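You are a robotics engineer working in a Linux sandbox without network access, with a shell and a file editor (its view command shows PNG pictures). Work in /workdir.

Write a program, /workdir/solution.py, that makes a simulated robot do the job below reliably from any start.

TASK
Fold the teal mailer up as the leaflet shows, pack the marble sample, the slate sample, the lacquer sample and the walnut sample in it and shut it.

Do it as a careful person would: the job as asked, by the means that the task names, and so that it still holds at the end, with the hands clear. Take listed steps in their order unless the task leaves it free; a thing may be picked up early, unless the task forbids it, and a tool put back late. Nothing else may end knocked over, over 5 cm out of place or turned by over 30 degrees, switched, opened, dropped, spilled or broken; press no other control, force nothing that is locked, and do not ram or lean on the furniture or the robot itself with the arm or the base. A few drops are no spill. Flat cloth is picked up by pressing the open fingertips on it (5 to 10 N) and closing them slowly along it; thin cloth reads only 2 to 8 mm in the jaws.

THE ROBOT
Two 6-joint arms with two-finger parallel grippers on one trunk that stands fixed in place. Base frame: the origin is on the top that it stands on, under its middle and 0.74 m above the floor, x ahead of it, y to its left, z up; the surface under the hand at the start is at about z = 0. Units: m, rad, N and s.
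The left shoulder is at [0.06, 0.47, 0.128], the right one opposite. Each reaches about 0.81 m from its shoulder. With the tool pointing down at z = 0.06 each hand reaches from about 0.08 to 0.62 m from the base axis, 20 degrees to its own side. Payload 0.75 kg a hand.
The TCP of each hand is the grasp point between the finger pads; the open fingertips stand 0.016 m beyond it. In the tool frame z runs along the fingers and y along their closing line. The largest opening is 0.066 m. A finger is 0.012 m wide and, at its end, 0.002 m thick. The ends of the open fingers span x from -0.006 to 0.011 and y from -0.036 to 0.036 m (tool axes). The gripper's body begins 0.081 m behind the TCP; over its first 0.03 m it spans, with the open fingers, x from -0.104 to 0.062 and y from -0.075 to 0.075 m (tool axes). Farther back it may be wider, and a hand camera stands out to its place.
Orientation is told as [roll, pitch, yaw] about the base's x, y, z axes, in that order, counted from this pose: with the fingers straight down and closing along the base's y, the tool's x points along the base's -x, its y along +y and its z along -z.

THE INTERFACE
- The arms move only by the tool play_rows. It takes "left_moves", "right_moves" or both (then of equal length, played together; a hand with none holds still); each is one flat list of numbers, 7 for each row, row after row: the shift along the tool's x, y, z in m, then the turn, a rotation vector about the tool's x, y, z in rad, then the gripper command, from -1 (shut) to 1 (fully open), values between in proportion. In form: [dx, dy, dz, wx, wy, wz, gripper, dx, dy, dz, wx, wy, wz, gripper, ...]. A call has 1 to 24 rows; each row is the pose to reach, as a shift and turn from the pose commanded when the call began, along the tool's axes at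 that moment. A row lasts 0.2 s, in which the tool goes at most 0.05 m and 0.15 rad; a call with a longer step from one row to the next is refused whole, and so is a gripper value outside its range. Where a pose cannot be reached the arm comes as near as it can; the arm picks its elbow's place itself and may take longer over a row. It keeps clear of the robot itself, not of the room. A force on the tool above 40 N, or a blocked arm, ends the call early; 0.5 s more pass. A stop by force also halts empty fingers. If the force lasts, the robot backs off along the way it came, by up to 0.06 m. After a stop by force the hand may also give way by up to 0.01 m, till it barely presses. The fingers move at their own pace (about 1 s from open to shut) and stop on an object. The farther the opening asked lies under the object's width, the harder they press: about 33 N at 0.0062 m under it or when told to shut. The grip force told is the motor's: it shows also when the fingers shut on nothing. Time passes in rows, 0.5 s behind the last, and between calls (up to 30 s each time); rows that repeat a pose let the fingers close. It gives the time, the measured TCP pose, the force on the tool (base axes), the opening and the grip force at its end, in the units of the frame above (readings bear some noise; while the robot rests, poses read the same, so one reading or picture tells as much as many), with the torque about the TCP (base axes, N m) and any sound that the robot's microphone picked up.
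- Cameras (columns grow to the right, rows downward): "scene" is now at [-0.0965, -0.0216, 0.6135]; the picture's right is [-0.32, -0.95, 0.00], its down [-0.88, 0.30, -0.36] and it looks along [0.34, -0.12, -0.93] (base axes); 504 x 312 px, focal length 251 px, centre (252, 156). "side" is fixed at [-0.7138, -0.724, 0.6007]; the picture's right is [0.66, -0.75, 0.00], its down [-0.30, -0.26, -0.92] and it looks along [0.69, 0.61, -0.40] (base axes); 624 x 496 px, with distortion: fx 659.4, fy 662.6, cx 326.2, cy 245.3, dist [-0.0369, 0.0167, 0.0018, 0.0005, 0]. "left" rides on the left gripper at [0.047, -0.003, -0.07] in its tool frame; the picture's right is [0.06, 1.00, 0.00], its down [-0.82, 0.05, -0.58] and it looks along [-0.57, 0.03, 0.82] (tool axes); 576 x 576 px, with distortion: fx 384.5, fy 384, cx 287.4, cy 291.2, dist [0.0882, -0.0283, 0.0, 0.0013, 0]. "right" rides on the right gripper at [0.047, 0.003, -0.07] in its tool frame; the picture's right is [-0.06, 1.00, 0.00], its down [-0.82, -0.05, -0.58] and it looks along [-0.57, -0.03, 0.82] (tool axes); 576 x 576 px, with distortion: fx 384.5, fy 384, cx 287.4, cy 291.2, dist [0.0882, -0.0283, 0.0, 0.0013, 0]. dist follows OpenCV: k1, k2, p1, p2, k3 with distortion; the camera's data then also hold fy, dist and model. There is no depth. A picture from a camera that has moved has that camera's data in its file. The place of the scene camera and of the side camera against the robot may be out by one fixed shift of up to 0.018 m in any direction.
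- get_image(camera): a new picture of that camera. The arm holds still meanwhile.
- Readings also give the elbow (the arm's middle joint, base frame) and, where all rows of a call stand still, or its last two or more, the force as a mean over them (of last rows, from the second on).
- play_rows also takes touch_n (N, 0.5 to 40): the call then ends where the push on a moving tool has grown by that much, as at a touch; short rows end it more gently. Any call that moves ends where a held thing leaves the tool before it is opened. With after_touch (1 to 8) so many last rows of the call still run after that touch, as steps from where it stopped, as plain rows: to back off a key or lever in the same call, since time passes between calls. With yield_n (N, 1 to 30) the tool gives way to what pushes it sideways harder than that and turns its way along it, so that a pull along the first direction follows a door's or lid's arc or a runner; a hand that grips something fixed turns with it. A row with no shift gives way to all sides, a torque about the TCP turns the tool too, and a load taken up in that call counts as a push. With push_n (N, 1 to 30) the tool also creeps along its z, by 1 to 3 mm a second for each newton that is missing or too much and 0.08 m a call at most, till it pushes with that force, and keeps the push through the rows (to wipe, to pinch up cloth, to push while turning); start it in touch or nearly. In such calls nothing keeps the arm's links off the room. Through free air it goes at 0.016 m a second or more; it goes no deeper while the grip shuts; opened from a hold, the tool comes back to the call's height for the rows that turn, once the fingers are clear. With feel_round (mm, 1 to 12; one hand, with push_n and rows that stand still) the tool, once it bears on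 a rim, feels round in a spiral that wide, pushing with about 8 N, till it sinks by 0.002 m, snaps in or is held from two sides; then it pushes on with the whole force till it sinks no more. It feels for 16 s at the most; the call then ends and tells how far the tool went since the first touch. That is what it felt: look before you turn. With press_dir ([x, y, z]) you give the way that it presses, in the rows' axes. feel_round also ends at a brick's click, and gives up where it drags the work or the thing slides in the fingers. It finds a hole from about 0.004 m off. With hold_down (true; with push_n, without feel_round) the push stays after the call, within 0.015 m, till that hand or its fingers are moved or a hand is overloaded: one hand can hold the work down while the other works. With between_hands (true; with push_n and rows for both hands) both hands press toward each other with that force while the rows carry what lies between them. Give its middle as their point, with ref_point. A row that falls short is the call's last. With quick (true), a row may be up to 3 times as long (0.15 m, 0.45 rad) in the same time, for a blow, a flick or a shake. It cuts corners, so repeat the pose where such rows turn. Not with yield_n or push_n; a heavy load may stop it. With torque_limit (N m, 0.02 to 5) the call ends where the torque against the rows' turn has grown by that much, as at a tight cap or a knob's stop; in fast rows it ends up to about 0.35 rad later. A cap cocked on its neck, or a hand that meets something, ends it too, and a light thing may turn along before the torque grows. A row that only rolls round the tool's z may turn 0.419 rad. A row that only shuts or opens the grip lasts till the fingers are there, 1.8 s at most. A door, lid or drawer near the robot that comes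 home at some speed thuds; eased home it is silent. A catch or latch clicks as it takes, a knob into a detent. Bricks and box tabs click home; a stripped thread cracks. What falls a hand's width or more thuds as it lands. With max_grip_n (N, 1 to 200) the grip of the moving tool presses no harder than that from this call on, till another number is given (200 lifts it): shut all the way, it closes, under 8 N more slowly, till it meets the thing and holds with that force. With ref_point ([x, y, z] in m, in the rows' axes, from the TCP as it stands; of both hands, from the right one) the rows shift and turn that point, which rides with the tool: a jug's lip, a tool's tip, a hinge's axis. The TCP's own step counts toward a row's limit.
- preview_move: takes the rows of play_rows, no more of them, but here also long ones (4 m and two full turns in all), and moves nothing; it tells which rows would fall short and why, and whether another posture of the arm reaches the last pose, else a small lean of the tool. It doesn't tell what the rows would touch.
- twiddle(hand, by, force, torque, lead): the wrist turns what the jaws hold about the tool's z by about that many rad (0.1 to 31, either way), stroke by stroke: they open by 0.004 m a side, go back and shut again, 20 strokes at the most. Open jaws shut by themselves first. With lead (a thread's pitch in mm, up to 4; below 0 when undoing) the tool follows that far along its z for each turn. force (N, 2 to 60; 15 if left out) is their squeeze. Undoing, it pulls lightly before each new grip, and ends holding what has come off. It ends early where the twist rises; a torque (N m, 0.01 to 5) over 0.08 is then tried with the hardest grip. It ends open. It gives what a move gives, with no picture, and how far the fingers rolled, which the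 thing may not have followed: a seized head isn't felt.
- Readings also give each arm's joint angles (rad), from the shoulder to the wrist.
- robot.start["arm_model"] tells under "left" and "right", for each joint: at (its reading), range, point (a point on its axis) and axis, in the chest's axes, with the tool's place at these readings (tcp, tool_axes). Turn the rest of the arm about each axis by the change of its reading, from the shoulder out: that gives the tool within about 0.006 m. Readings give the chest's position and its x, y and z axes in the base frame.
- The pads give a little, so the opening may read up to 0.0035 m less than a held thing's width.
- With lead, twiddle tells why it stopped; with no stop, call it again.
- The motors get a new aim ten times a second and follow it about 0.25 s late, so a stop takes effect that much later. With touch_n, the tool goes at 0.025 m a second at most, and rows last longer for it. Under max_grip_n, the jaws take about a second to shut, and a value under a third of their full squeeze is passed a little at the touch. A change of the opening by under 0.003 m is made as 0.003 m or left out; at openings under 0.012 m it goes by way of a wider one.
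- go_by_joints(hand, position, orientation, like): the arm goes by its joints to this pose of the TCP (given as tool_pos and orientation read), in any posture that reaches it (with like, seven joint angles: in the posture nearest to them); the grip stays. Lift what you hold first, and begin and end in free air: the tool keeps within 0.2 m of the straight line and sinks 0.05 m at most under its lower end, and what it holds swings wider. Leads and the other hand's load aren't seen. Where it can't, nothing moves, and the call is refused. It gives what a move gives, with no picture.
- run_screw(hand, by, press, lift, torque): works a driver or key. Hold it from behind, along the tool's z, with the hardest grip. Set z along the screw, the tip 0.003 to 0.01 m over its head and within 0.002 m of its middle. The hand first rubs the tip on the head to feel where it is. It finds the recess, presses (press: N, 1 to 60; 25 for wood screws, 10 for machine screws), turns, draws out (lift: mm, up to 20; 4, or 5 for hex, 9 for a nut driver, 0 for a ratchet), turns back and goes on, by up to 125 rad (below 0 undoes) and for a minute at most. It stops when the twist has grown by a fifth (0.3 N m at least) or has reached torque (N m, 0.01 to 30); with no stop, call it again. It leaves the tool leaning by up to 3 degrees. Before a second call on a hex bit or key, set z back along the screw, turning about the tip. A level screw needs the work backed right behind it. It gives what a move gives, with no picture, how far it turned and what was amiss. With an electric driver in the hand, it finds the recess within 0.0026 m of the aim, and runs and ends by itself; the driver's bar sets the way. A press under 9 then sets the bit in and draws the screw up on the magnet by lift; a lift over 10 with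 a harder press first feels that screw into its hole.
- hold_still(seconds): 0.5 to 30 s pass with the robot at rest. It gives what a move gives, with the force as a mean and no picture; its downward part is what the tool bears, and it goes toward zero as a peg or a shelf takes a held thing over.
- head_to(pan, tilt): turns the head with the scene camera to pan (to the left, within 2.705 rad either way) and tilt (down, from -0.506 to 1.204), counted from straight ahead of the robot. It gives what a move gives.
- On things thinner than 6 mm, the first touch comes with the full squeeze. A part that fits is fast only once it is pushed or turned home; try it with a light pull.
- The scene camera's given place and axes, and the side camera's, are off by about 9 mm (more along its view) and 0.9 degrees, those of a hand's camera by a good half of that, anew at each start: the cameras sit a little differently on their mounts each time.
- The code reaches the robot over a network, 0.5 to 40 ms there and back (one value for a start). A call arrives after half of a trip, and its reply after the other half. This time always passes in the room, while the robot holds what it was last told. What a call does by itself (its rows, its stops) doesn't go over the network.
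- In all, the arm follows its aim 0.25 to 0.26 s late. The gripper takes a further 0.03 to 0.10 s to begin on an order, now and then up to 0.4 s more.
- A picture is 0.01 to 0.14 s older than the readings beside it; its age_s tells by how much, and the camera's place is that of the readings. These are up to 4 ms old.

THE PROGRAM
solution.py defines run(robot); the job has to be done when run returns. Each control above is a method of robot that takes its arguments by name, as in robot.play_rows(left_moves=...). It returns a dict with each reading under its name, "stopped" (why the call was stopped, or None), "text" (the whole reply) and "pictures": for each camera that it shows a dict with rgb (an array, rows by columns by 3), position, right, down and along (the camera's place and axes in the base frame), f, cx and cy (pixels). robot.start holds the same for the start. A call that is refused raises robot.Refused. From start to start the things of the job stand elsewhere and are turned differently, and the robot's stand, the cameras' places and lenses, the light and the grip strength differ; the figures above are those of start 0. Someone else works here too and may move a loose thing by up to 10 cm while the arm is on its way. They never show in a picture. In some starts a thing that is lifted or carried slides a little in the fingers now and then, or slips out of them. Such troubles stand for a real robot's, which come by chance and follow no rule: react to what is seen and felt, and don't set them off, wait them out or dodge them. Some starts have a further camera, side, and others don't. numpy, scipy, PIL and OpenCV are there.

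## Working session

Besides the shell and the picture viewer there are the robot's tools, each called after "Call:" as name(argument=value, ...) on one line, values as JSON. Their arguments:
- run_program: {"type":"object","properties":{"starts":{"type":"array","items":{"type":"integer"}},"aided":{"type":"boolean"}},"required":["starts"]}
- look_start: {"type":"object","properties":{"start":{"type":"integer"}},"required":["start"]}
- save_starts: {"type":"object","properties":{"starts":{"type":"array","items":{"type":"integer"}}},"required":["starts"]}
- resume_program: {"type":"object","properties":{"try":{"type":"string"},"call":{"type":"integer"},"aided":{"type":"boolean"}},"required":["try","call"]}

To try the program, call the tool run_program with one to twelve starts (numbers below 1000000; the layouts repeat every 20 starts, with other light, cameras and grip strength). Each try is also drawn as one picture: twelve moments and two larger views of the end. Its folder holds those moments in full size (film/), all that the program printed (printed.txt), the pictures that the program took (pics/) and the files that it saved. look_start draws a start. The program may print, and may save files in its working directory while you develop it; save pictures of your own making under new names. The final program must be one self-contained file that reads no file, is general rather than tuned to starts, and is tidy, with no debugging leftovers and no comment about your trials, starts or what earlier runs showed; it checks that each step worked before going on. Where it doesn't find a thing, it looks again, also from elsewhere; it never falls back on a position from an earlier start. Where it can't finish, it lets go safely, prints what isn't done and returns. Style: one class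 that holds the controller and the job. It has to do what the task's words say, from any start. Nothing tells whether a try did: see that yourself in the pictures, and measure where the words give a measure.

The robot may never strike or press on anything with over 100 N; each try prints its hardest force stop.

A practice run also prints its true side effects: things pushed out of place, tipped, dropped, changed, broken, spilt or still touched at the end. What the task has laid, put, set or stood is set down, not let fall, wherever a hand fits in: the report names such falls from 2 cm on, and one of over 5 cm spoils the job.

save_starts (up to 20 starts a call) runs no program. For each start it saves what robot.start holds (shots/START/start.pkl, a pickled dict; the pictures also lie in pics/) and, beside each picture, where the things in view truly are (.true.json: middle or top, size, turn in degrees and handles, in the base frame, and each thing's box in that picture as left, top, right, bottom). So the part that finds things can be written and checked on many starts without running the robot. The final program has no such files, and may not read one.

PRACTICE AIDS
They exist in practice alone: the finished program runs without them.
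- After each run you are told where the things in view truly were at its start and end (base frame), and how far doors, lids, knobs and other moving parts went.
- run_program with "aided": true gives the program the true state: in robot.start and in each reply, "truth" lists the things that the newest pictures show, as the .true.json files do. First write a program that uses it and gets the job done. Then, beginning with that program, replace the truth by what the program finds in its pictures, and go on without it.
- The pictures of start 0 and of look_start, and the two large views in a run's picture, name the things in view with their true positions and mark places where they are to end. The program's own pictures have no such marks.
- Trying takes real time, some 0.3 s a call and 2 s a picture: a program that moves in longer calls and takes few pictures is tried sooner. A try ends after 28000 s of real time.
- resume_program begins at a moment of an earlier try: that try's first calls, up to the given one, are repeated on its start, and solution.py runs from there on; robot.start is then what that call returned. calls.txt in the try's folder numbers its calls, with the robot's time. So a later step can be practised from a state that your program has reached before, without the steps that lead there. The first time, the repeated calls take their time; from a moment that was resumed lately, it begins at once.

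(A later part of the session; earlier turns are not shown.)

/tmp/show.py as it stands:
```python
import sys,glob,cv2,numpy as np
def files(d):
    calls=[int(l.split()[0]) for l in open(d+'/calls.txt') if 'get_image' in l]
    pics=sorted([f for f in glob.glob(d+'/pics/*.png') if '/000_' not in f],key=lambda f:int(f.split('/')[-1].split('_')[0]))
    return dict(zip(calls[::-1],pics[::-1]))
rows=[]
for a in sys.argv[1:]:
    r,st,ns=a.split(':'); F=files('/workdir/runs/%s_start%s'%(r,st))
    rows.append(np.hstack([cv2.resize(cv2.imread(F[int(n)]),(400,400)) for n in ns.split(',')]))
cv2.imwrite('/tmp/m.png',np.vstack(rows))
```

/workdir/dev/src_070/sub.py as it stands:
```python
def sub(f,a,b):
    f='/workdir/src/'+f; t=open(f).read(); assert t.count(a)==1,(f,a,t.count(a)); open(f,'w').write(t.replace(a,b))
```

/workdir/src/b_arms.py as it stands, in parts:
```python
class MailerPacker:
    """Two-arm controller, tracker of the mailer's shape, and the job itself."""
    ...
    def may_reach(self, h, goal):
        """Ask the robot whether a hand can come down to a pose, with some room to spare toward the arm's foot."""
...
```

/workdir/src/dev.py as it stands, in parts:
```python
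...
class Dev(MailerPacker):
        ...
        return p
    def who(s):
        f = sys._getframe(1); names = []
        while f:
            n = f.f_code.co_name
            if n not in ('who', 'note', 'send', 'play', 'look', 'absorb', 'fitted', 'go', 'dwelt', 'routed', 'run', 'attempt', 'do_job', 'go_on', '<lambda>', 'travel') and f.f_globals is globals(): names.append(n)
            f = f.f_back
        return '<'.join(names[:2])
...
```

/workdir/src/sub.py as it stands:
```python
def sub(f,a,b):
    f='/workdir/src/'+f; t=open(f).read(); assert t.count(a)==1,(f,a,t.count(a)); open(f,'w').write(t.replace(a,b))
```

View /tmp/m.png

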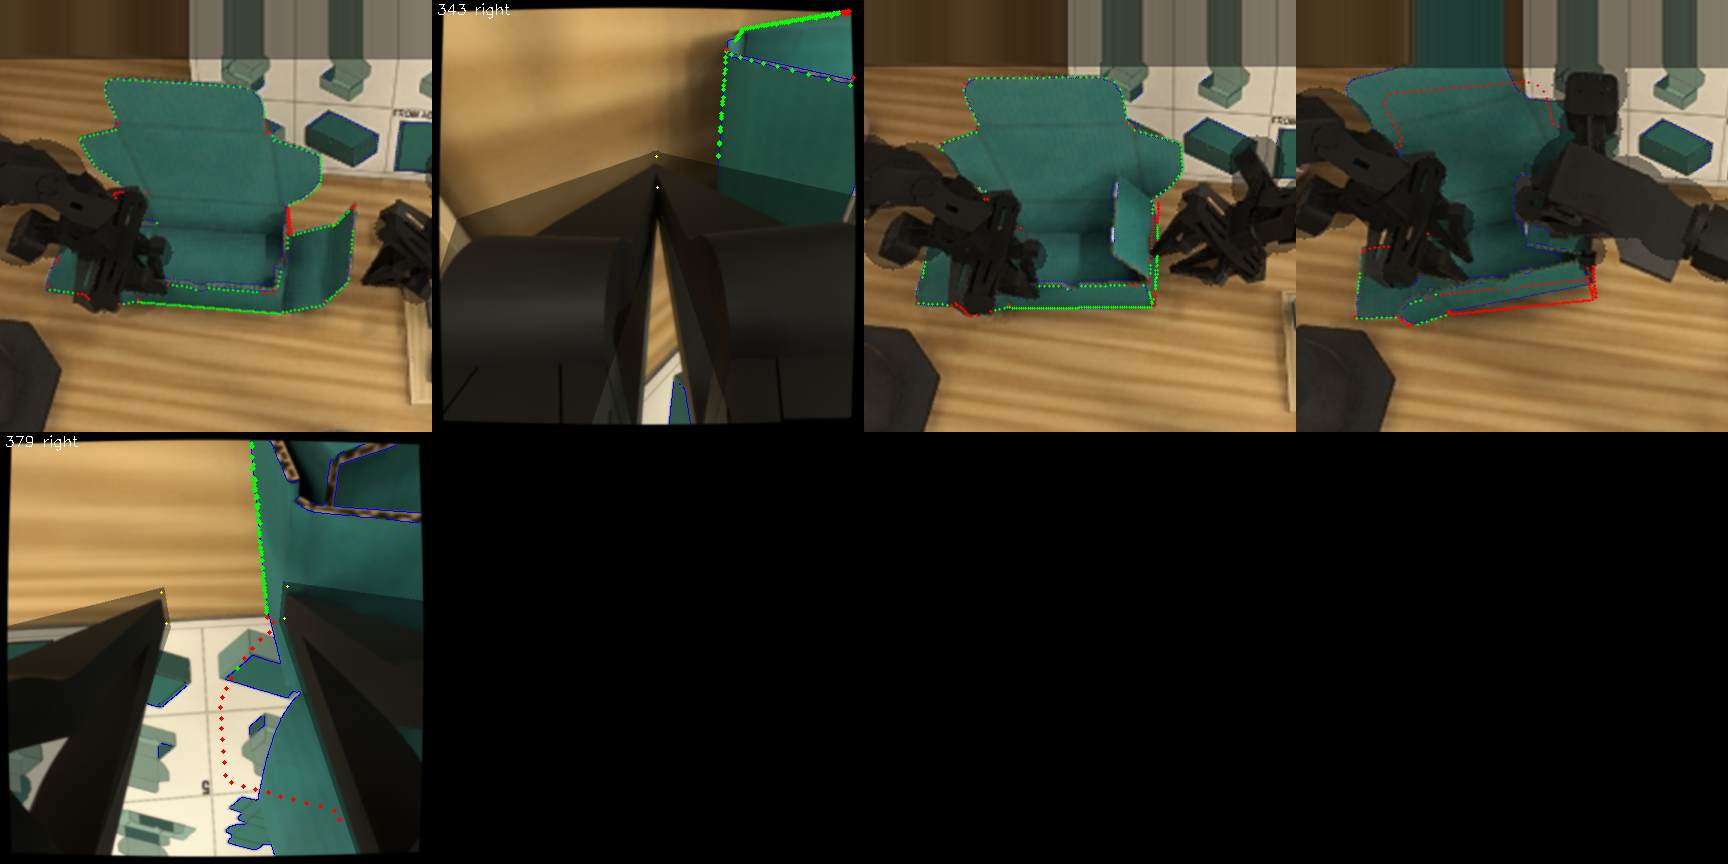

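```bash
cd /workdir; awk '$1>=640 && $1<=662' runs/081_start138/calls.txt | grep -v play_rows | tr '\n' ';'; python3 /tmp/show.py 081:138:646,649; cd src; PYTHONPATH=. python3 - <<'EOF'
from sub import sub
sub('dev.py','''    def who(s):''','''    def may_reach(s, h, goal): s.n += 1; return MailerPacker.may_reach(s, h, goal)
    def who(s):''')
EOF
```

```text
640 891.9 s hold_still;641 891.9 s get_image;642 892.6 s preview_move;646 897.6 s get_image;649 899.4 s get_image;658 909.0 s get_image;659 909.0 s get_image;660 909.1 s get_image;662 911.5 s go_by_joints;
```

View /tmp/m.png

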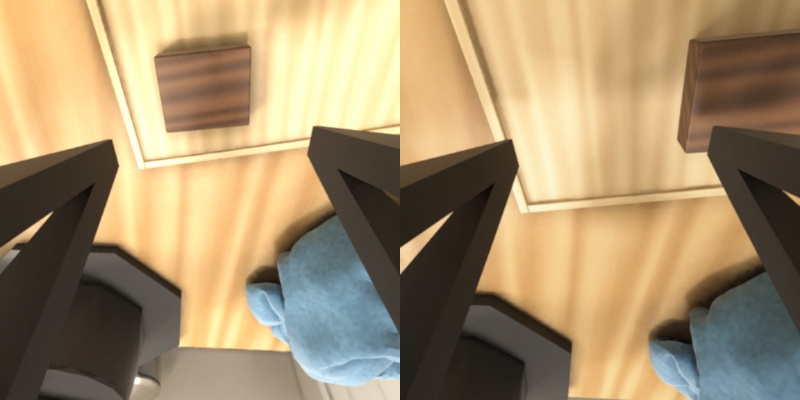

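```bash
cd /workdir; ls; wc -l src/*.py; cat src/mk.sh src/final.sh src/mkx.sh
```

```text
__pycache__
dev
lg.sh
pics
runs
shots
solution.py
src
st.py
start0
    44 src/a2_tables.py
   271 src/a_head.py
   344 src/b_arms.py
   199 src/c_eyes.py
   477 src/d_job.py
    89 src/dev.py
    11 src/draw.py
   161 src/e_a_samples.py
   115 src/e_lid.py
    69 src/e_run.py
    70 src/fake.py
    12 src/lay.py
    41 src/rp.py
     2 src/sub.py
    27 src/ts1.py
    20 src/tv1.py
    18 src/tv2.py
    16 src/x.py
  1986 total
#!/bin/sh
# mk.sh 'python body of run'
cd /workdir/src; cat a_head.py a2_tables.py b_arms.py c_eyes.py d_job.py $(ls e_*.py 2>/dev/null) dev.py > ../solution.py
printf 'def run(robot):\n    %s\n' "$1" >> ../solution.py; python3 -m py_compile ../solution.py
#!/bin/sh
# builds the final program in /workdir/solution.py
cd /workdir/src; cat a_head.py a2_tables.py b_arms.py c_eyes.py d_job.py e_a_samples.py e_lid.py e_run.py | grep -v '# dev$' > ../solution.py
printf '\n\ndef run(robot):\n    MailerPacker(robot).do_job()\n' >> ../solution.py; python3 -m py_compile ../solution.py
#!/bin/sh
# mkx.sh: dev build plus the experiment in /workdir/src/x.py (which defines run)
cd /workdir/src; cat a_head.py a2_tables.py b_arms.py c_eyes.py d_job.py $(ls e_*.py 2>/dev/null) dev.py x.py > ../solution.py; python3 -m py_compile ../solution.py
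```

```bash
cd /workdir/src; cat a_head.py; cat b_arms.py
```

```text
"""Fold the teal mailer, pack the four samples in it and shut it.

Mailer frame: origin under the middle of the floor panel, u toward the lid, v to the left, z up.
Hinge angles and hand attitudes are in degrees; lengths are in metres unless they pass through mm().
"""
import re
from contextlib import suppress
from itertools import product
from types import SimpleNamespace

import cv2
import numpy as np
from scipy.optimize import linear_sum_assignment
from scipy.spatial import cKDTree
from scipy.spatial.transform import Rotation

array, norm, rad, deg = np.array, np.linalg.norm, np.radians, np.degrees
X, Y, Z = np.eye(3)

HANDS = ('left', 'right')
OTHER = {'left': 'right', 'right': 'left'}
SIDE = {'left': 1, 'right': -1}
JOINTS = [0, 1, 3, 4, 5, 6]
FRICTION = array([.0045, .026, .008, 0, 0, .002])  # rad by which each joint trails its command
STIFFNESS = array([95., 265, 200, 25, 45, 10])  # N m per rad
PACE = array([12, 12, 10, 7, 7, 6])  # rows per rad in free air
TIP = array([.005, 0, .016])  # middle of the fingertips in the tool frame
JAW = .066
CARD = .003
CREASE = 2.4  # N m per rad for each metre of fold line
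FREE = np.zeros(3)

# Where each quantity sits in the estimated state.
OFFSET = {'left': slice(0, 6), 'right': slice(6, 12)}
MOUNT = {'left': slice(12, 18), 'right': slice(18, 24), 'scene': slice(24, 30)}
PLACE = slice(30, 33)
FOLDS = slice(33, 49)


def mm(*values):
    return array(values, float) / 1000


def unit(vector):
    return vector / norm(vector, axis=-1, keepdims=True)


def dot(a, b):
    return (a * b).sum(-1)


def pose(rotation=np.eye(3), position=(0, 0, 0)):
    frame = np.eye(4)
    frame[:3, :3], frame[:3, 3] = rotation, position
    return frame


def shift(vector):
    return pose(position=vector)


def spin(vector):
    return cv2.Rodrigues(np.asarray(vector, float))[0]


def turn(axis, angle, point):
    rotation = spin(axis * angle)
    return pose(rotation, point - rotation @ point)


def place(x, y, yaw):
    return pose(spin(Z * rad(yaw)), (x, y, 0))


def inverse(frame):
    return pose(frame[:3, :3].T, -frame[:3, :3].T @ frame[:3, 3])


def at(frame, points):
    return np.asarray(points, float) @ frame[:3, :3].T + frame[:3, 3]


def gap(a, b):
    """Shift and rotation vector that lead from pose a to pose b."""
    return np.r_[b[:3, 3] - a[:3, 3], Rotation.from_matrix(b[:3, :3] @ a[:3, :3].T).as_rotvec()]


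def blend(a, b, share):
    step = gap(a, b) * share
    return pose(spin(step[3:]) @ a[:3, :3], a[:3, 3] + step[:3])


def ramp(value, knots):
    """Interpolate the rows of a table by its first column."""
    first, *columns = array(knots, float).T
    return [np.interp(value, first, column) for column in columns]


def to_segment(points, a, b):
    share = np.clip((points - a) @ (b - a) / ((b - a) @ (b - a)), 0, 1)
    return norm(points - a - share[:, None] * (b - a), axis=1)


def tool(point, along, closing, spot=TIP):
    """Tool pose that puts a spot of the hand at a point, given the fingers' direction and closing line."""
    z = unit(along)
    y = unit(closing - z * (z @ closing))
    rotation = np.c_[np.cross(y, z), y, z]
    return pose(rotation, point - rotation @ spot)


def slant(tilt, heading):
    tilt, heading = rad(tilt), rad(heading)
    return array([np.sin(tilt) * np.cos(heading), np.sin(tilt) * np.sin(heading), -np.cos(tilt)])


def attitude(point, tilt, heading, roll, finger=0.):
    """Tool pose with the fingers tilted from straight down toward a heading; at roll 0 they close in that plane."""
    along = slant(tilt, heading)
    return tool(point, along, spin(along * rad(roll)) @ slant(tilt + 90, heading), TIP + Y * finger)


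def touching(point, normal, tilt, heading, roll, opening=0.):
    """Like attitude, but it is the fingertips' corner nearest to a surface that lies at the point."""
    frame = attitude(point, tilt, heading, roll)
    toward = np.tanh(-3 * frame[:3, :3].T @ normal)
    return frame @ shift(-toward * (.006, opening / 2 + .002, 0))


def hand_balls(opening):
    """Centres and radii of balls that cover a hand, in its tool frame."""
    finger = ((1, 10, 7), (4, -6, 12), (8, -25, 18), (12, -48, 25))
    fingers = [(4, side * (opening * 500 + y), z, radius) for side in (1, -1) for y, z, radius in finger]
    rail = [(0, y, -80, 23) for y in range(-60, 61, 20)]
    cameras = [(44, 0, -72, 22), (-100, 0, -118, 42), (-62, 0, -120, 35)]
    return mm(*fingers, *rail, *cameras, *[(0, 0, z, 44) for z in (-120, -155, -190)])


def die_cut():
    """The mailer's panels: parent, hinge and outline as they lie in the flat blank."""
    def mirrored(half):
        return half + [(u, -v) for u, v in half[::-1]]

    table = {
        'floor': (None, (0, 0), Y, mirrored([(61.5, 98.3), (-61.3, 98.3)])),
        'front wall': ('floor', (-61.3, 0), Y, mirrored([(-61.3, 95), (-124, 95), (-124, 11), (-117, 8), (-113, 2)])),
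        'back wall': ('floor', (61.5, 0), -Y, mirrored([(124.6, 95), (61.5, 95)])),
        'lid': ('back wall', (124.6, 0), -Y, mirrored([(244.1, 87), (124.6, 87)])),
        'tuck flap': ('lid', (244.1, 0), -Y, mirrored([(302, 65), (299.5, 74), (293, 80.5), (284, 83), (244.1, 83)]))}
    ear = [(122, 95), (120.5, 129), (107, 152), (64.5, 152), (64.5, 95)]
    wing = [(238, 87), (220, 141), (177, 141), (160, 131), (147, 120), (136, 108), (128, 95), (127, 87)]
    for side, sign in SIDE.items():
        for name, parent, hinge, outline in (
                ('front ear', 'front wall', 95, [(-u, v) for u, v in ear[::-1]]),
                ('back ear', 'back wall', 95, ear),
                ('lid wing', 'lid', 87, wing),
                ('outer wall', 'floor', 98.3, [(62, 98.3), (62, 161.3), (-62, 161.3), (-62, 98.3)]),
                ('wall top', f'{side} outer wall', 161.3, [(60, 161.3), (60, 168.1), (-60, 168.1), (-60, 161.3)]),
                ('inner wall', f'{side} wall top', 168.1, [(59, 168.1), (56, 226), (-56, 226), (-59, 168.1)])):
            table[f'{side} {name}'] = (parent, (0, sign * hinge), sign * X, [(u, sign * v) for u, v in outline[::sign]])
    return {name: SimpleNamespace(parent=parent, hinge=mm(*hinge, 1.5), axis=axis, outline=mm(*outline),
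                                  inward=np.cross(axis, Z), length=np.ptp(mm(*outline) @ axis[:2]))
            for name, (parent, hinge, axis, outline) in table.items()}


PANELS = die_cut()
HINGES = list(PANELS)[1:]


def unfold(box, angles):
    """For each panel, the transform that takes it from the flat blank to where these hinge angles put it."""
    frames = {'floor': box}
    for name in HINGES:
        panel = PANELS[name]
        frames[name] = frames[panel.parent] @ turn(panel.axis, rad(angles.get(name, 0)), panel.hinge)
    return frames


def hangs_on(name, hinge):
    return name is not None and (name == hinge or hangs_on(PANELS[name].parent, hinge))


def borders(outline):
    """Lines that bound an outline, padded to a common count."""
    hull = cv2.convexHull(np.float32(outline))[:, 0].astype(float)
    outward = unit((np.roll(hull, -1, 0) - hull)[:, ::-1] * (1, -1))
    return np.resize(np.c_[outward, -dot(outward, hull)], (10, 3))


def rim():
    """Points along all outlines, with their panel, their outward direction and whether the card is cut there."""
    rows = []
    for index, (name, panel) in enumerate(PANELS.items()):
        folds = [PANELS[hinge] for hinge in HINGES if name in (hinge, PANELS[hinge].parent)]
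        corners = np.c_[panel.outline, np.full(len(panel.outline), CARD / 2)]
        sense = np.sign(cv2.contourArea(np.float32(panel.outline), True))
        for a, b in zip(corners, np.roll(corners, -1, 0)):
            count = int(norm(b - a) / .006)
            for point in a + np.outer(np.arange(count) + .5, b - a) / max(count, 1):
                cut = all(abs((point - fold.hinge) @ fold.inward) > .001 for fold in folds)
                on_tab = 'inner' in name and cut and .016 < abs(point[0]) < .049
                if not on_tab:
                    rows.append((index, point, sense * np.cross(unit(b - a), Z), cut))
    panel, point, outward, cut = map(array, zip(*rows))
    moved_by = array([[hangs_on(name, hinge) for hinge in HINGES] for name in PANELS])[panel]
    return SimpleNamespace(panel=panel, point=point, outward=outward, cut=cut, moved_by=moved_by)


BORDERS = array([borders(panel.outline) for panel in PANELS.values()])
RIM = rim()


def beside_panels(local):
    """How far points, given in each panel's own frame, lie outside that panel's outline."""
    return (local[..., :2] @ BORDERS[..., :2].transpose(0, 2, 1) + BORDERS[:, None, :, 2]).max(2)


def in_panel_frames(frames, points):
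    return (points - frames[:, None, :3, 3]) @ frames[:, :3, :3]


def first_hit(frames, eye, points, own):
    """Share of the way from the eye to each point at which the ray meets another panel than its own."""
    start, end = in_panel_frames(frames, eye[None]), in_panel_frames(frames, points)
    share = (CARD / 2 - start[..., 2]) / (end[..., 2] - start[..., 2] + 1e-12)
    met = (beside_panels(start + share[..., None] * (end - start)) < .001) & (share > 0)
    met[own, np.arange(len(points))] = False
    return np.where(met, share, np.inf).min(0)


def project(view, camera, points):
    """Pixels and depths of points in a picture without distortion."""
    local = at(inverse(camera), points)
    depth = np.maximum(local[..., 2], 1e-3)
    return local[..., :2] / depth[..., None] * view.f + view.centre, depth


def sample(image, pixels):
    """Values of an image between its pixels; zero outside it."""
    grid = np.float32(np.clip(pixels, -9, 9999))
    if not grid.size:
        return np.zeros(grid.shape[:-1] + image.shape[2:], image.dtype)
    return cv2.remap(image, grid, None, cv2.INTER_LINEAR) if grid.ndim == 3 else sample(image, grid[None])[0]


def tealness(rgb):
    red, green, blue = np.moveaxis(rgb, -1, 0)
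    return (green - red - abs(blue - green) / 2) / (rgb.mean(-1) + 10)


def teal_edges(rgb):
    """Pixels and outward normals of the places where teal ends against cut card, wood or paper."""
    green_over_red = rgb[..., 1] - rgb[..., 0]
    slope = np.dstack([cv2.Sobel(green_over_red, cv2.CV_32F, *order) for order in ((1, 0), (0, 1))])
    strength = norm(slope, axis=2)
    rows, columns = np.nonzero(cv2.Canny(np.int16(slope[..., 0]), np.int16(slope[..., 1]), 25, 40, L2gradient=True))
    pixels, outward = np.c_[columns, rows].astype(float), -unit(slope[rows, columns])
    before, middle, after = (sample(strength, pixels + step * outward) for step in (-1, 0, 1))
    pixels += outward * np.clip((after - before) / np.maximum(4 * middle - 2 * (before + after), 1), -.7, .7)[:, None]
    inside, keep = sample(rgb, pixels - 2.5 * outward), False
    for distance in (1.5, 3.5):
        outside = sample(rgb, pixels + distance * outward)
        warm = outside[:, 0] > np.maximum(1.08 * outside[:, 1] + 3, 40)
        redder = (outside[:, 0] > inside[:, 0] + 14) & (tealness(outside) < tealness(inside) - .25)
        keep |= (tealness(inside) > .28) & (warm | redder)
    return pixels[keep], outward[keep]


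def twists(points, axes):
    """Turns about axes through points, as velocity of the origin and angular velocity."""
    return np.c_[np.cross(points, axes), axes]


class MailerPacker:
    """Two-arm controller, tracker of the mailer's shape, and the job itself."""

    def __init__(self, robot):
        self.robot, self.last, self.arm = robot, robot.start, {}
        self.chance = np.random.default_rng(0)
        self.state = np.zeros(FOLDS.stop)
        spread = np.r_[[.025] * 12, ([.004] * 3 + [.012] * 3) * 2, [.012] * 3 + [.015] * 3, .1, .1, .5, [.005] * 16]
        self.doubt = np.diag(spread ** 2)
        self.box, self.angle = np.eye(4), dict.fromkeys(HINGES, 0.)
        self.holds, self.agreement, self.locked = dict.fromkeys(HANDS), {}, set()
        self.clicks, self.carrying, self.fetching, self.filled = 0, False, None, None
        self.packed, self.mirages, self.grasps = [], [], []
        chest = array(robot.start['chest position'])
        for h in HANDS:
            model = robot.start['arm_model'][h]
            home = pose(Rotation.from_matrix(array(model['tool_axes']).T).as_matrix(), model['tcp'] + chest)
            self.arm[h] = SimpleNamespace(
                zero=array(model['at'])[JOINTS], range=array(model['range'])[JOINTS], home=home,
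                point=array(model['point'])[JOINTS] + chest, axis=unit(array(model['axis'])[JOINTS]),
                aim=self.reading(h), opening=self.width(h), effort=1., lags=[])
            self.resync(h)
            self.arm[h].seen_at = self.arm[h].q

    # ------------------------------------------------------------------ kinematics

    def chain(self, h, q):
        """Tool pose, and a point and the axis of each joint, at joint angles q."""
        arm, frame, points, axes = self.arm[h], np.eye(4), np.empty((6, 3)), np.empty((6, 3))
        for i in range(6):
            points[i], axes[i] = at(frame, arm.point[i]), frame[:3, :3] @ arm.axis[i]
            frame = frame @ turn(arm.axis[i], q[i] - arm.zero[i], arm.point[i])
        return frame @ arm.home, points, axes

    def forward(self, h, q):
        return self.chain(h, q)[0]

    def jacobian(self, h, q):
        frame, points, axes = self.chain(h, q)
        return frame, twists(points - frame[:3, 3], axes).T

    def solve(self, h, goal, q):
        """Joint angles near q that reach a pose, and by how much they miss it."""
        weight = array([1, 1, 1, .2, .2, .2])
        for _ in range(40):
            frame, jacobian = self.jacobian(h, q)
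            error, jacobian = gap(frame, goal) * weight, jacobian * weight[:, None]
            if norm(error) < 3e-5:
                break
            step = jacobian.T @ np.linalg.solve(jacobian @ jacobian.T + 5e-5 * np.eye(6), error)
            q = np.clip(q + step * .4 / max(abs(step).max(), .4), *self.arm[h].range.T)
        return q, norm(error)

    def posture(self, h, goal):
        """Joint angles for a pose with the wrist not flipped, and by how much they miss it."""
        wrist = at(goal, -.2 * Z) - self.arm[h].point[0]
        waist = np.arctan2(wrist[1], wrist[0]) * self.arm[h].axis[0][2]
        found = [self.solve(h, goal, array([waist, .2, 1.9, 0, 1, roll])) for roll in (0, -2, 2)]
        return min(found, key=lambda one: one[1] * 1e3 + abs(one[0][3]) + (one[0][4] < 0))

    def reading(self, h):
        rotation = Rotation.from_euler('xyz', self.last[f'{h}_orientation']).as_matrix() @ np.diag([-1., 1, -1])
        return pose(rotation, self.last[f'{h}_tool_pos'])

    def motors(self, h):
        return self.solve(h, self.reading(h), array(self.last[f'{h}_joint angles'])[JOINTS])[0]

    def offset(self, h):
        return self.state[OFFSET[h]]

    def where(self, h):
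        """Where the tool truly is: the motors' reading corrected by the estimated joint offsets."""
        return self.forward(h, self.motors(h) + self.offset(h))

    def width(self, h):
        return self.last[f'{h}_grip_width']

    def felt(self, h):
        return norm(self.last[f'{h}_wrist_force'])

    # ------------------------------------------------------------------ motion

    def resync(self, h):
        arm = self.arm[h]
        arm.q, arm.goal, arm.load = self.motors(h), self.where(h), FREE
        arm.slack, arm.trim, arm.drag, arm.lead = np.zeros((4, 6))

    def command(self, h, goal, opening, load):
        """The pose to ask for so that the soft arm stands at the goal while it exerts the load."""
        arm = self.arm[h]
        arm.load = arm.load if load is None else array(load, float)
        arm.opening = arm.opening if opening is None else opening
        arm.effort = arm.effort if arm.load.any() else 1.
        true = self.solve(h, goal, arm.q + self.offset(h))[0]
        q = true - self.offset(h)
        arm.trim = arm.trim * np.exp(-abs(q - arm.q) / .03)
        arm.slack = np.clip(arm.slack + (q - arm.q) / .004, -1, 1)
        arm.q, arm.goal, arm.drag = q, goal, FRICTION * arm.slack
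        arm.drag[1] *= max(.15, norm((at(goal, -.2 * Z) - arm.point[1])[:2]) - .05)
        total, weights = np.zeros(6), np.full(6, .3)
        for near, valid, lag in arm.lags:
            weight = valid * (np.exp(-(q - near) ** 2 @ (1, 6, 3, 3, 2, .3) / .8) + .02)
            total, weights = total + weight * lag, weights + weight
        strain = self.jacobian(h, true)[1][:3].T @ arm.load * arm.effort / STIFFNESS
        arm.lead = arm.drag + total / weights + arm.trim + strain
        return self.forward(h, q + arm.lead)

    def play(self, **paths):
        """Move the hands together along paths of (pose, opening, load); None keeps an opening or a load."""
        for _ in range(6):
            rows, before = [], {h: self.arm[h].aim for h in paths}
            for index in range(max(map(len, paths.values()))):
                aims = {h: self.command(h, *path[min(index, len(path) - 1)]) for h, path in paths.items()}
                steps = array([gap(before[h], aims[h]) for h in paths])
                parts = 1 + int(max(norm(steps[:, :3], axis=1).max() / .048, norm(steps[:, 3:], axis=1).max() / .145))
                rows += [(index, {h: (blend(before[h], aims[h], share), self.arm[h].opening) for h in paths})
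                         for share in np.arange(1, parts + 1) / parts]
                before = aims
            while rows:
                batch = [row for _, row in rows[:21]]  # less than half a turn in a call
                done = self.send(batch)
                rows = rows[len(batch) if done is None else done:]
                if done is not None:
                    break
            if not rows:
                return
            paths = {h: paths.get(h, [(self.arm[h].goal, None, None)]) for h in HANDS}
            paths = {h: path[min(rows[0][0], len(path) - 1):] for h, path in paths.items()}
        raise RuntimeError('the arm is held up again and again')

    def send(self, rows):
        """Play rows of aims and openings in one call; if it ends early, tells how many rows are done with."""
        moves = {f'{h}_moves': [] for h in rows[0]}
        for row in rows:
            for h, (aim, opening) in row.items():
                step = gap(np.eye(4), inverse(self.arm[h].aim) @ aim)
                moves[f'{h}_moves'] += np.r_[step, np.clip(2 * opening / JAW - 1, -1, 1)].tolist()
        self.note(self.robot.play_rows(**moves), {h: aim for h, (aim, _) in rows[-1].items()})
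        if self.last['stopped']:
            return self.after_stop() - 1
        short = re.search(r'(left|right) hand out of reach.*?row (\d+).*?short by ([\d.]+) m', self.last['text'])
        if not short:
            return None
        for h in rows[0]:
            self.arm[h].aim = self.forward(h, self.motors(h) + self.arm[h].lead)
            self.anchor(h)
        self.require(float(short[3]) <= .008, f'the {short[1]} hand cannot get there')
        return int(short[2])

    def by_joints(self, h, q):
        """Go to these joint angles by a joint move."""
        arm = self.arm[h]
        arm.q = q - self.offset(h)
        aim = self.command(h, self.forward(h, q), None, None)
        orientation = Rotation.from_matrix(aim[:3, :3] * (-1, 1, -1)).as_euler('xyz')
        self.note(self.robot.go_by_joints(hand=h, position=aim[:3, 3].tolist(), orientation=orientation.tolist(),
                                          like=np.insert(arm.q + arm.lead, 2, 0).tolist()), {h: aim})
        self.require(not self.last['stopped'], self.last['stopped'])

    def anchor(self, h):
        """Make sure of the commanded pose by a joint move on the spot, if the robot allows one here."""
        with suppress(self.robot.Refused):
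            self.by_joints(h, self.motors(h) + self.offset(h))

    def after_stop(self):
        """Get ready to go on after a harmless stop, more gently if it was for force; tells the row it came in."""
        found = re.search(r'row (\d+) \((left|right) hand\): (the force|the held thing)', self.last['text'])
        self.require(found, self.last['stopped'])
        arm = self.arm[found[2]]
        if found[3] == 'the force':
            self.require(arm.load.any() and arm.effort > .3, f'the {found[2]} hand has run into something')
            arm.effort *= .6
        elif self.carrying:
            self.carrying = False
            raise RuntimeError('the sample has slipped out of the fingers')
        return int(found[1])

    def note(self, reply, aims=None):
        """Take in a reply; a stop makes the measured poses the commanded ones."""
        self.last = reply
        self.clicks += sum(line.count('click') for line in reply['text'].splitlines() if line.startswith('heard'))
        for h, arm in self.arm.items():
            if reply['stopped']:
                arm.aim, arm.q = self.reading(h), self.motors(h)
            elif aims and h in aims:
                arm.aim = aims[h]

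    def wait(self, seconds):
        self.note(self.robot.hold_still(seconds=seconds))

    def go(self, h, goal, opening=None, load=None, step=.035, repeat=0, learn=True):
        """Move in a straight line; in free air this also learns how the joints lag here."""
        arm, before = self.arm[h], self.motors(h)
        way = gap(arm.goal, goal)
        count = max(1, int(np.ceil(max(norm(way[:3]) / step, norm(way[3:]) / min(.11, step * 8)))))
        shares = np.minimum(np.arange(1, count + repeat + 1) / count, 1)
        self.play(**{h: [(blend(arm.goal, goal, share), opening, load) for share in shares]})
        q = self.motors(h)
        lag = arm.q + arm.lead - q - arm.drag
        if learn and not arm.load.any() and abs(lag).max() < .06:
            moved = (abs(q - before) > .004) & ((q - before) * arm.slack > 0)
            arm.lags = arm.lags[-60:] + [(q, moved | (FRICTION == 0), lag)]

    def arrived(self, h):
        return norm(gap(self.where(h), self.arm[h].goal)[:3]) < .0012

    def reach(self, h, goal, **how):
        """Go to a pose in free air and trim away what the joints' friction leaves over."""
        arm = self.arm[h]
        self.go(h, goal, **how)
        for _ in range(3):
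            if self.arrived(h):
                break
            error = arm.q - self.motors(h)
            overshot = (error * arm.slack < 0) & (abs(error) > .002) & (FRICTION > 0)
            arm.slack = np.where(overshot, np.sign(error), arm.slack)
            trailing = (error * arm.slack > 0) | (FRICTION == 0)
            arm.trim = np.where(overshot, 0, arm.trim + .8 * error * trailing)
            self.play(**{h: [(arm.goal, None, None)]})

    def insist(self, h):
        """Push on against a springy thing until the hand is where it should be."""
        arm = self.arm[h]
        for _ in range(3):
            if self.arrived(h):
                break
            arm.trim = arm.trim + .9 * (arm.q - self.motors(h))
            self.play(**{h: [(arm.goal, None, None)]})

    def move_by(self, h, vector, **how):
        """Shift a hand along the mailer's axes and stop pushing."""
        self.go(h, shift(self.box[:3, :3] @ vector) @ self.arm[h].goal, load=FREE, learn=False, **how)

    def draw_back(self, h, distance, **how):
        self.go(h, self.arm[h].goal @ shift(-distance * Z), load=FREE, learn=False, **how)

    def jaws(self, h, opening):
        self.go(h, self.arm[h].goal, opening, repeat=3, learn=False)

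    def let_go(self, h, opening=.04, back=.06):
        self.draw_back(h, 0)
        self.jaws(h, opening)
        self.draw_back(h, back)

    def lean_on(self, h, force):
        """Press down where the hand stands, as hard as asked but short of the robot's force stop."""
        arm, load = self.arm[h], min(force, 6)
        arm.q, arm.goal, arm.trim = self.motors(h), self.where(h), np.zeros(6)
        arm.slack = -np.tanh(self.jacobian(h, arm.q + self.offset(h))[1][2] / .02)
        while True:
            self.play(**{h: [(arm.goal, None, -load * Z)]})
            if load >= force or self.felt(h) > 29:
                return
            load = min(force, load + 6, load + (33 - self.felt(h)) / 1.3)

    def bear(self, h, goal, force):
        """Come down on a surface and press on it; tells how much higher than thought it is."""
        self.reach(h, shift(.012 * Z) @ goal)
        self.go(h, shift(-.001 * Z) @ goal, load=-6 * Z, step=.005)
        height = self.where(h)[2, 3] - goal[2, 3]
        self.lean_on(h, force)
        return height

    # ------------------------------------------------------------------ routes through free air

    def body(self, h, q, opening):
        """Centres and radii of balls that cover the hand and the forearm."""
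        (frame, joints, _), balls = self.chain(h, q), hand_balls(opening)
        forearm = np.linspace(at(frame, -.2 * Z), joints[2], 8)
        return np.r_[at(frame, balls[:, :3]), forearm], np.r_[balls[:, 3], [.04] * 8]

    def clearance(self, h, table=0.):
        """A function that tells how much room an arm has from the mailer, the room, the robot and its limits."""
        frames, other = array(list(unfold(self.box, self.angle).values())), self.arm[OTHER[h]]
        others, sizes = self.body(OTHER[h], other.q + self.offset(OTHER[h]), other.opening)
        foot = self.arm[h].point[0]

        def room(q, opening):
            points, radii = self.body(h, q, opening)
            x, y, z = points.T
            local = in_panel_frames(frames, points)
            mailer = np.hypot(beside_panels(local).clip(0), local[..., 2] - CARD / 2).min(0)
            clutter = z - table - .06 * (abs(y - .2) > .32)
            mast = to_segment(points, 0 * Z, array([-.1, 0, .6])) - .05
            leaflet = np.max([.39 + .35 * z - x, z - .27, abs(y - .13) - .33], 0)
            from_foot = np.hypot(x - foot[0], y - foot[1])
            own_base = np.maximum(from_foot - .07, z - .16) + (np.arange(len(z)) >= len(z) - 6)
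            other_arm = (norm(points[:, None] - others, axis=2) - sizes).min(1) - .01
            nearest = np.min([mailer, clutter, mast, leaflet, own_base, other_arm], 0) - radii
            limits = .2 * min(2.75 - q[2], q[2] - .2, q[4] - .1, 2.2 - q[4], 3.05 - abs(q[5]))
            return min(nearest.min(), limits, from_foot[-8] - .12)
        return room

    def may_reach(self, h, goal):
        """Ask the robot whether a hand can come down to a pose, with some room to spare toward the arm's foot."""
        arm = self.arm[h]
        nearer = shift(.015 * unit((arm.point[0] - goal[:3, 3]) * (1, 1, 0))) @ goal
        above, there = (self.posture(h, nearer @ shift(-behind * Z))[0] - self.offset(h) for behind in (.09, 0))
        rows = array([np.r_[gap(np.eye(4), inverse(arm.aim) @ self.forward(h, q)), 1]
                      for q in (*np.linspace(arm.q, above, 13), there)])
        for before, after in zip(rows[:, 3:6], rows[1:, 3:6]):
            after -= 2 * np.pi * unit(after) if before @ after < -1 else 0  # on past half a turn
        return 'fall short' not in self.robot.preview_move(**{f'{h}_moves': rows.ravel().tolist()})['text']

    def travel(self, h, goal, opening=0.):
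        """Go to a pose by a joint-space route that keeps clear of everything."""
        arm, room, width = self.arm[h], self.clearance(h), max(opening, self.arm[h].opening)
        start = (arm.q if abs(arm.q - self.motors(h)).max() < .2 else self.motors(h)) + self.offset(h)
        end, miss = self.posture(h, goal)
        self.require(miss < .01, f'the {h} hand cannot reach that far')
        low, high = arm.range.T
        first, last = room(start, width), room(end, width)

        def route(vias):
            knots = [start, *np.clip(vias, low + .1, high - .1), end]
            return np.concatenate([np.linspace(a, b, 2 + int(max(abs(b - a) * PACE)))[1:]
                                   for a, b in zip(knots, knots[1:])])

        def crowding(vias):
            path = route(vias)
            gained = np.arange(len(path)) * .008
            wanted = np.minimum(first + gained + .008, last + gained[::-1]).clip(max=.03)
            return ((wanted - [room(q, width) for q in path]).clip(0) ** 2).sum() * 1e4, .01 * len(path)

        best = np.linspace(start, end, 4)[1:3]
        least = crowding(best)
        for _ in range(300):
            if least[0] < .15:
                break
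            spread = array([.25, .25, .25, .4, .3, .6]) * self.chance.random()
            stray = self.chance.normal(0, spread, (self.chance.integers(1, 3), 6))
            if sum(cost := crowding(best + stray)) < sum(least):
                best, least = best + stray, cost
        self.routed(h, least, first, last)  # dev
        # With the wrist nearly straight a pose leaves the joints open, so up to there they are named.
        path, arm.load = route(best), FREE
        straight = np.nonzero(np.r_[start[4], path[:-1, 4]] < .2)[0]
        if straight.size:
            for q in path[straight[-1] % 3:straight[-1] + 1:3]:
                self.by_joints(h, q)
            path = path[straight[-1]:]
        self.play(**{h: [(self.forward(h, q), opening, FREE) for q in path]})
```

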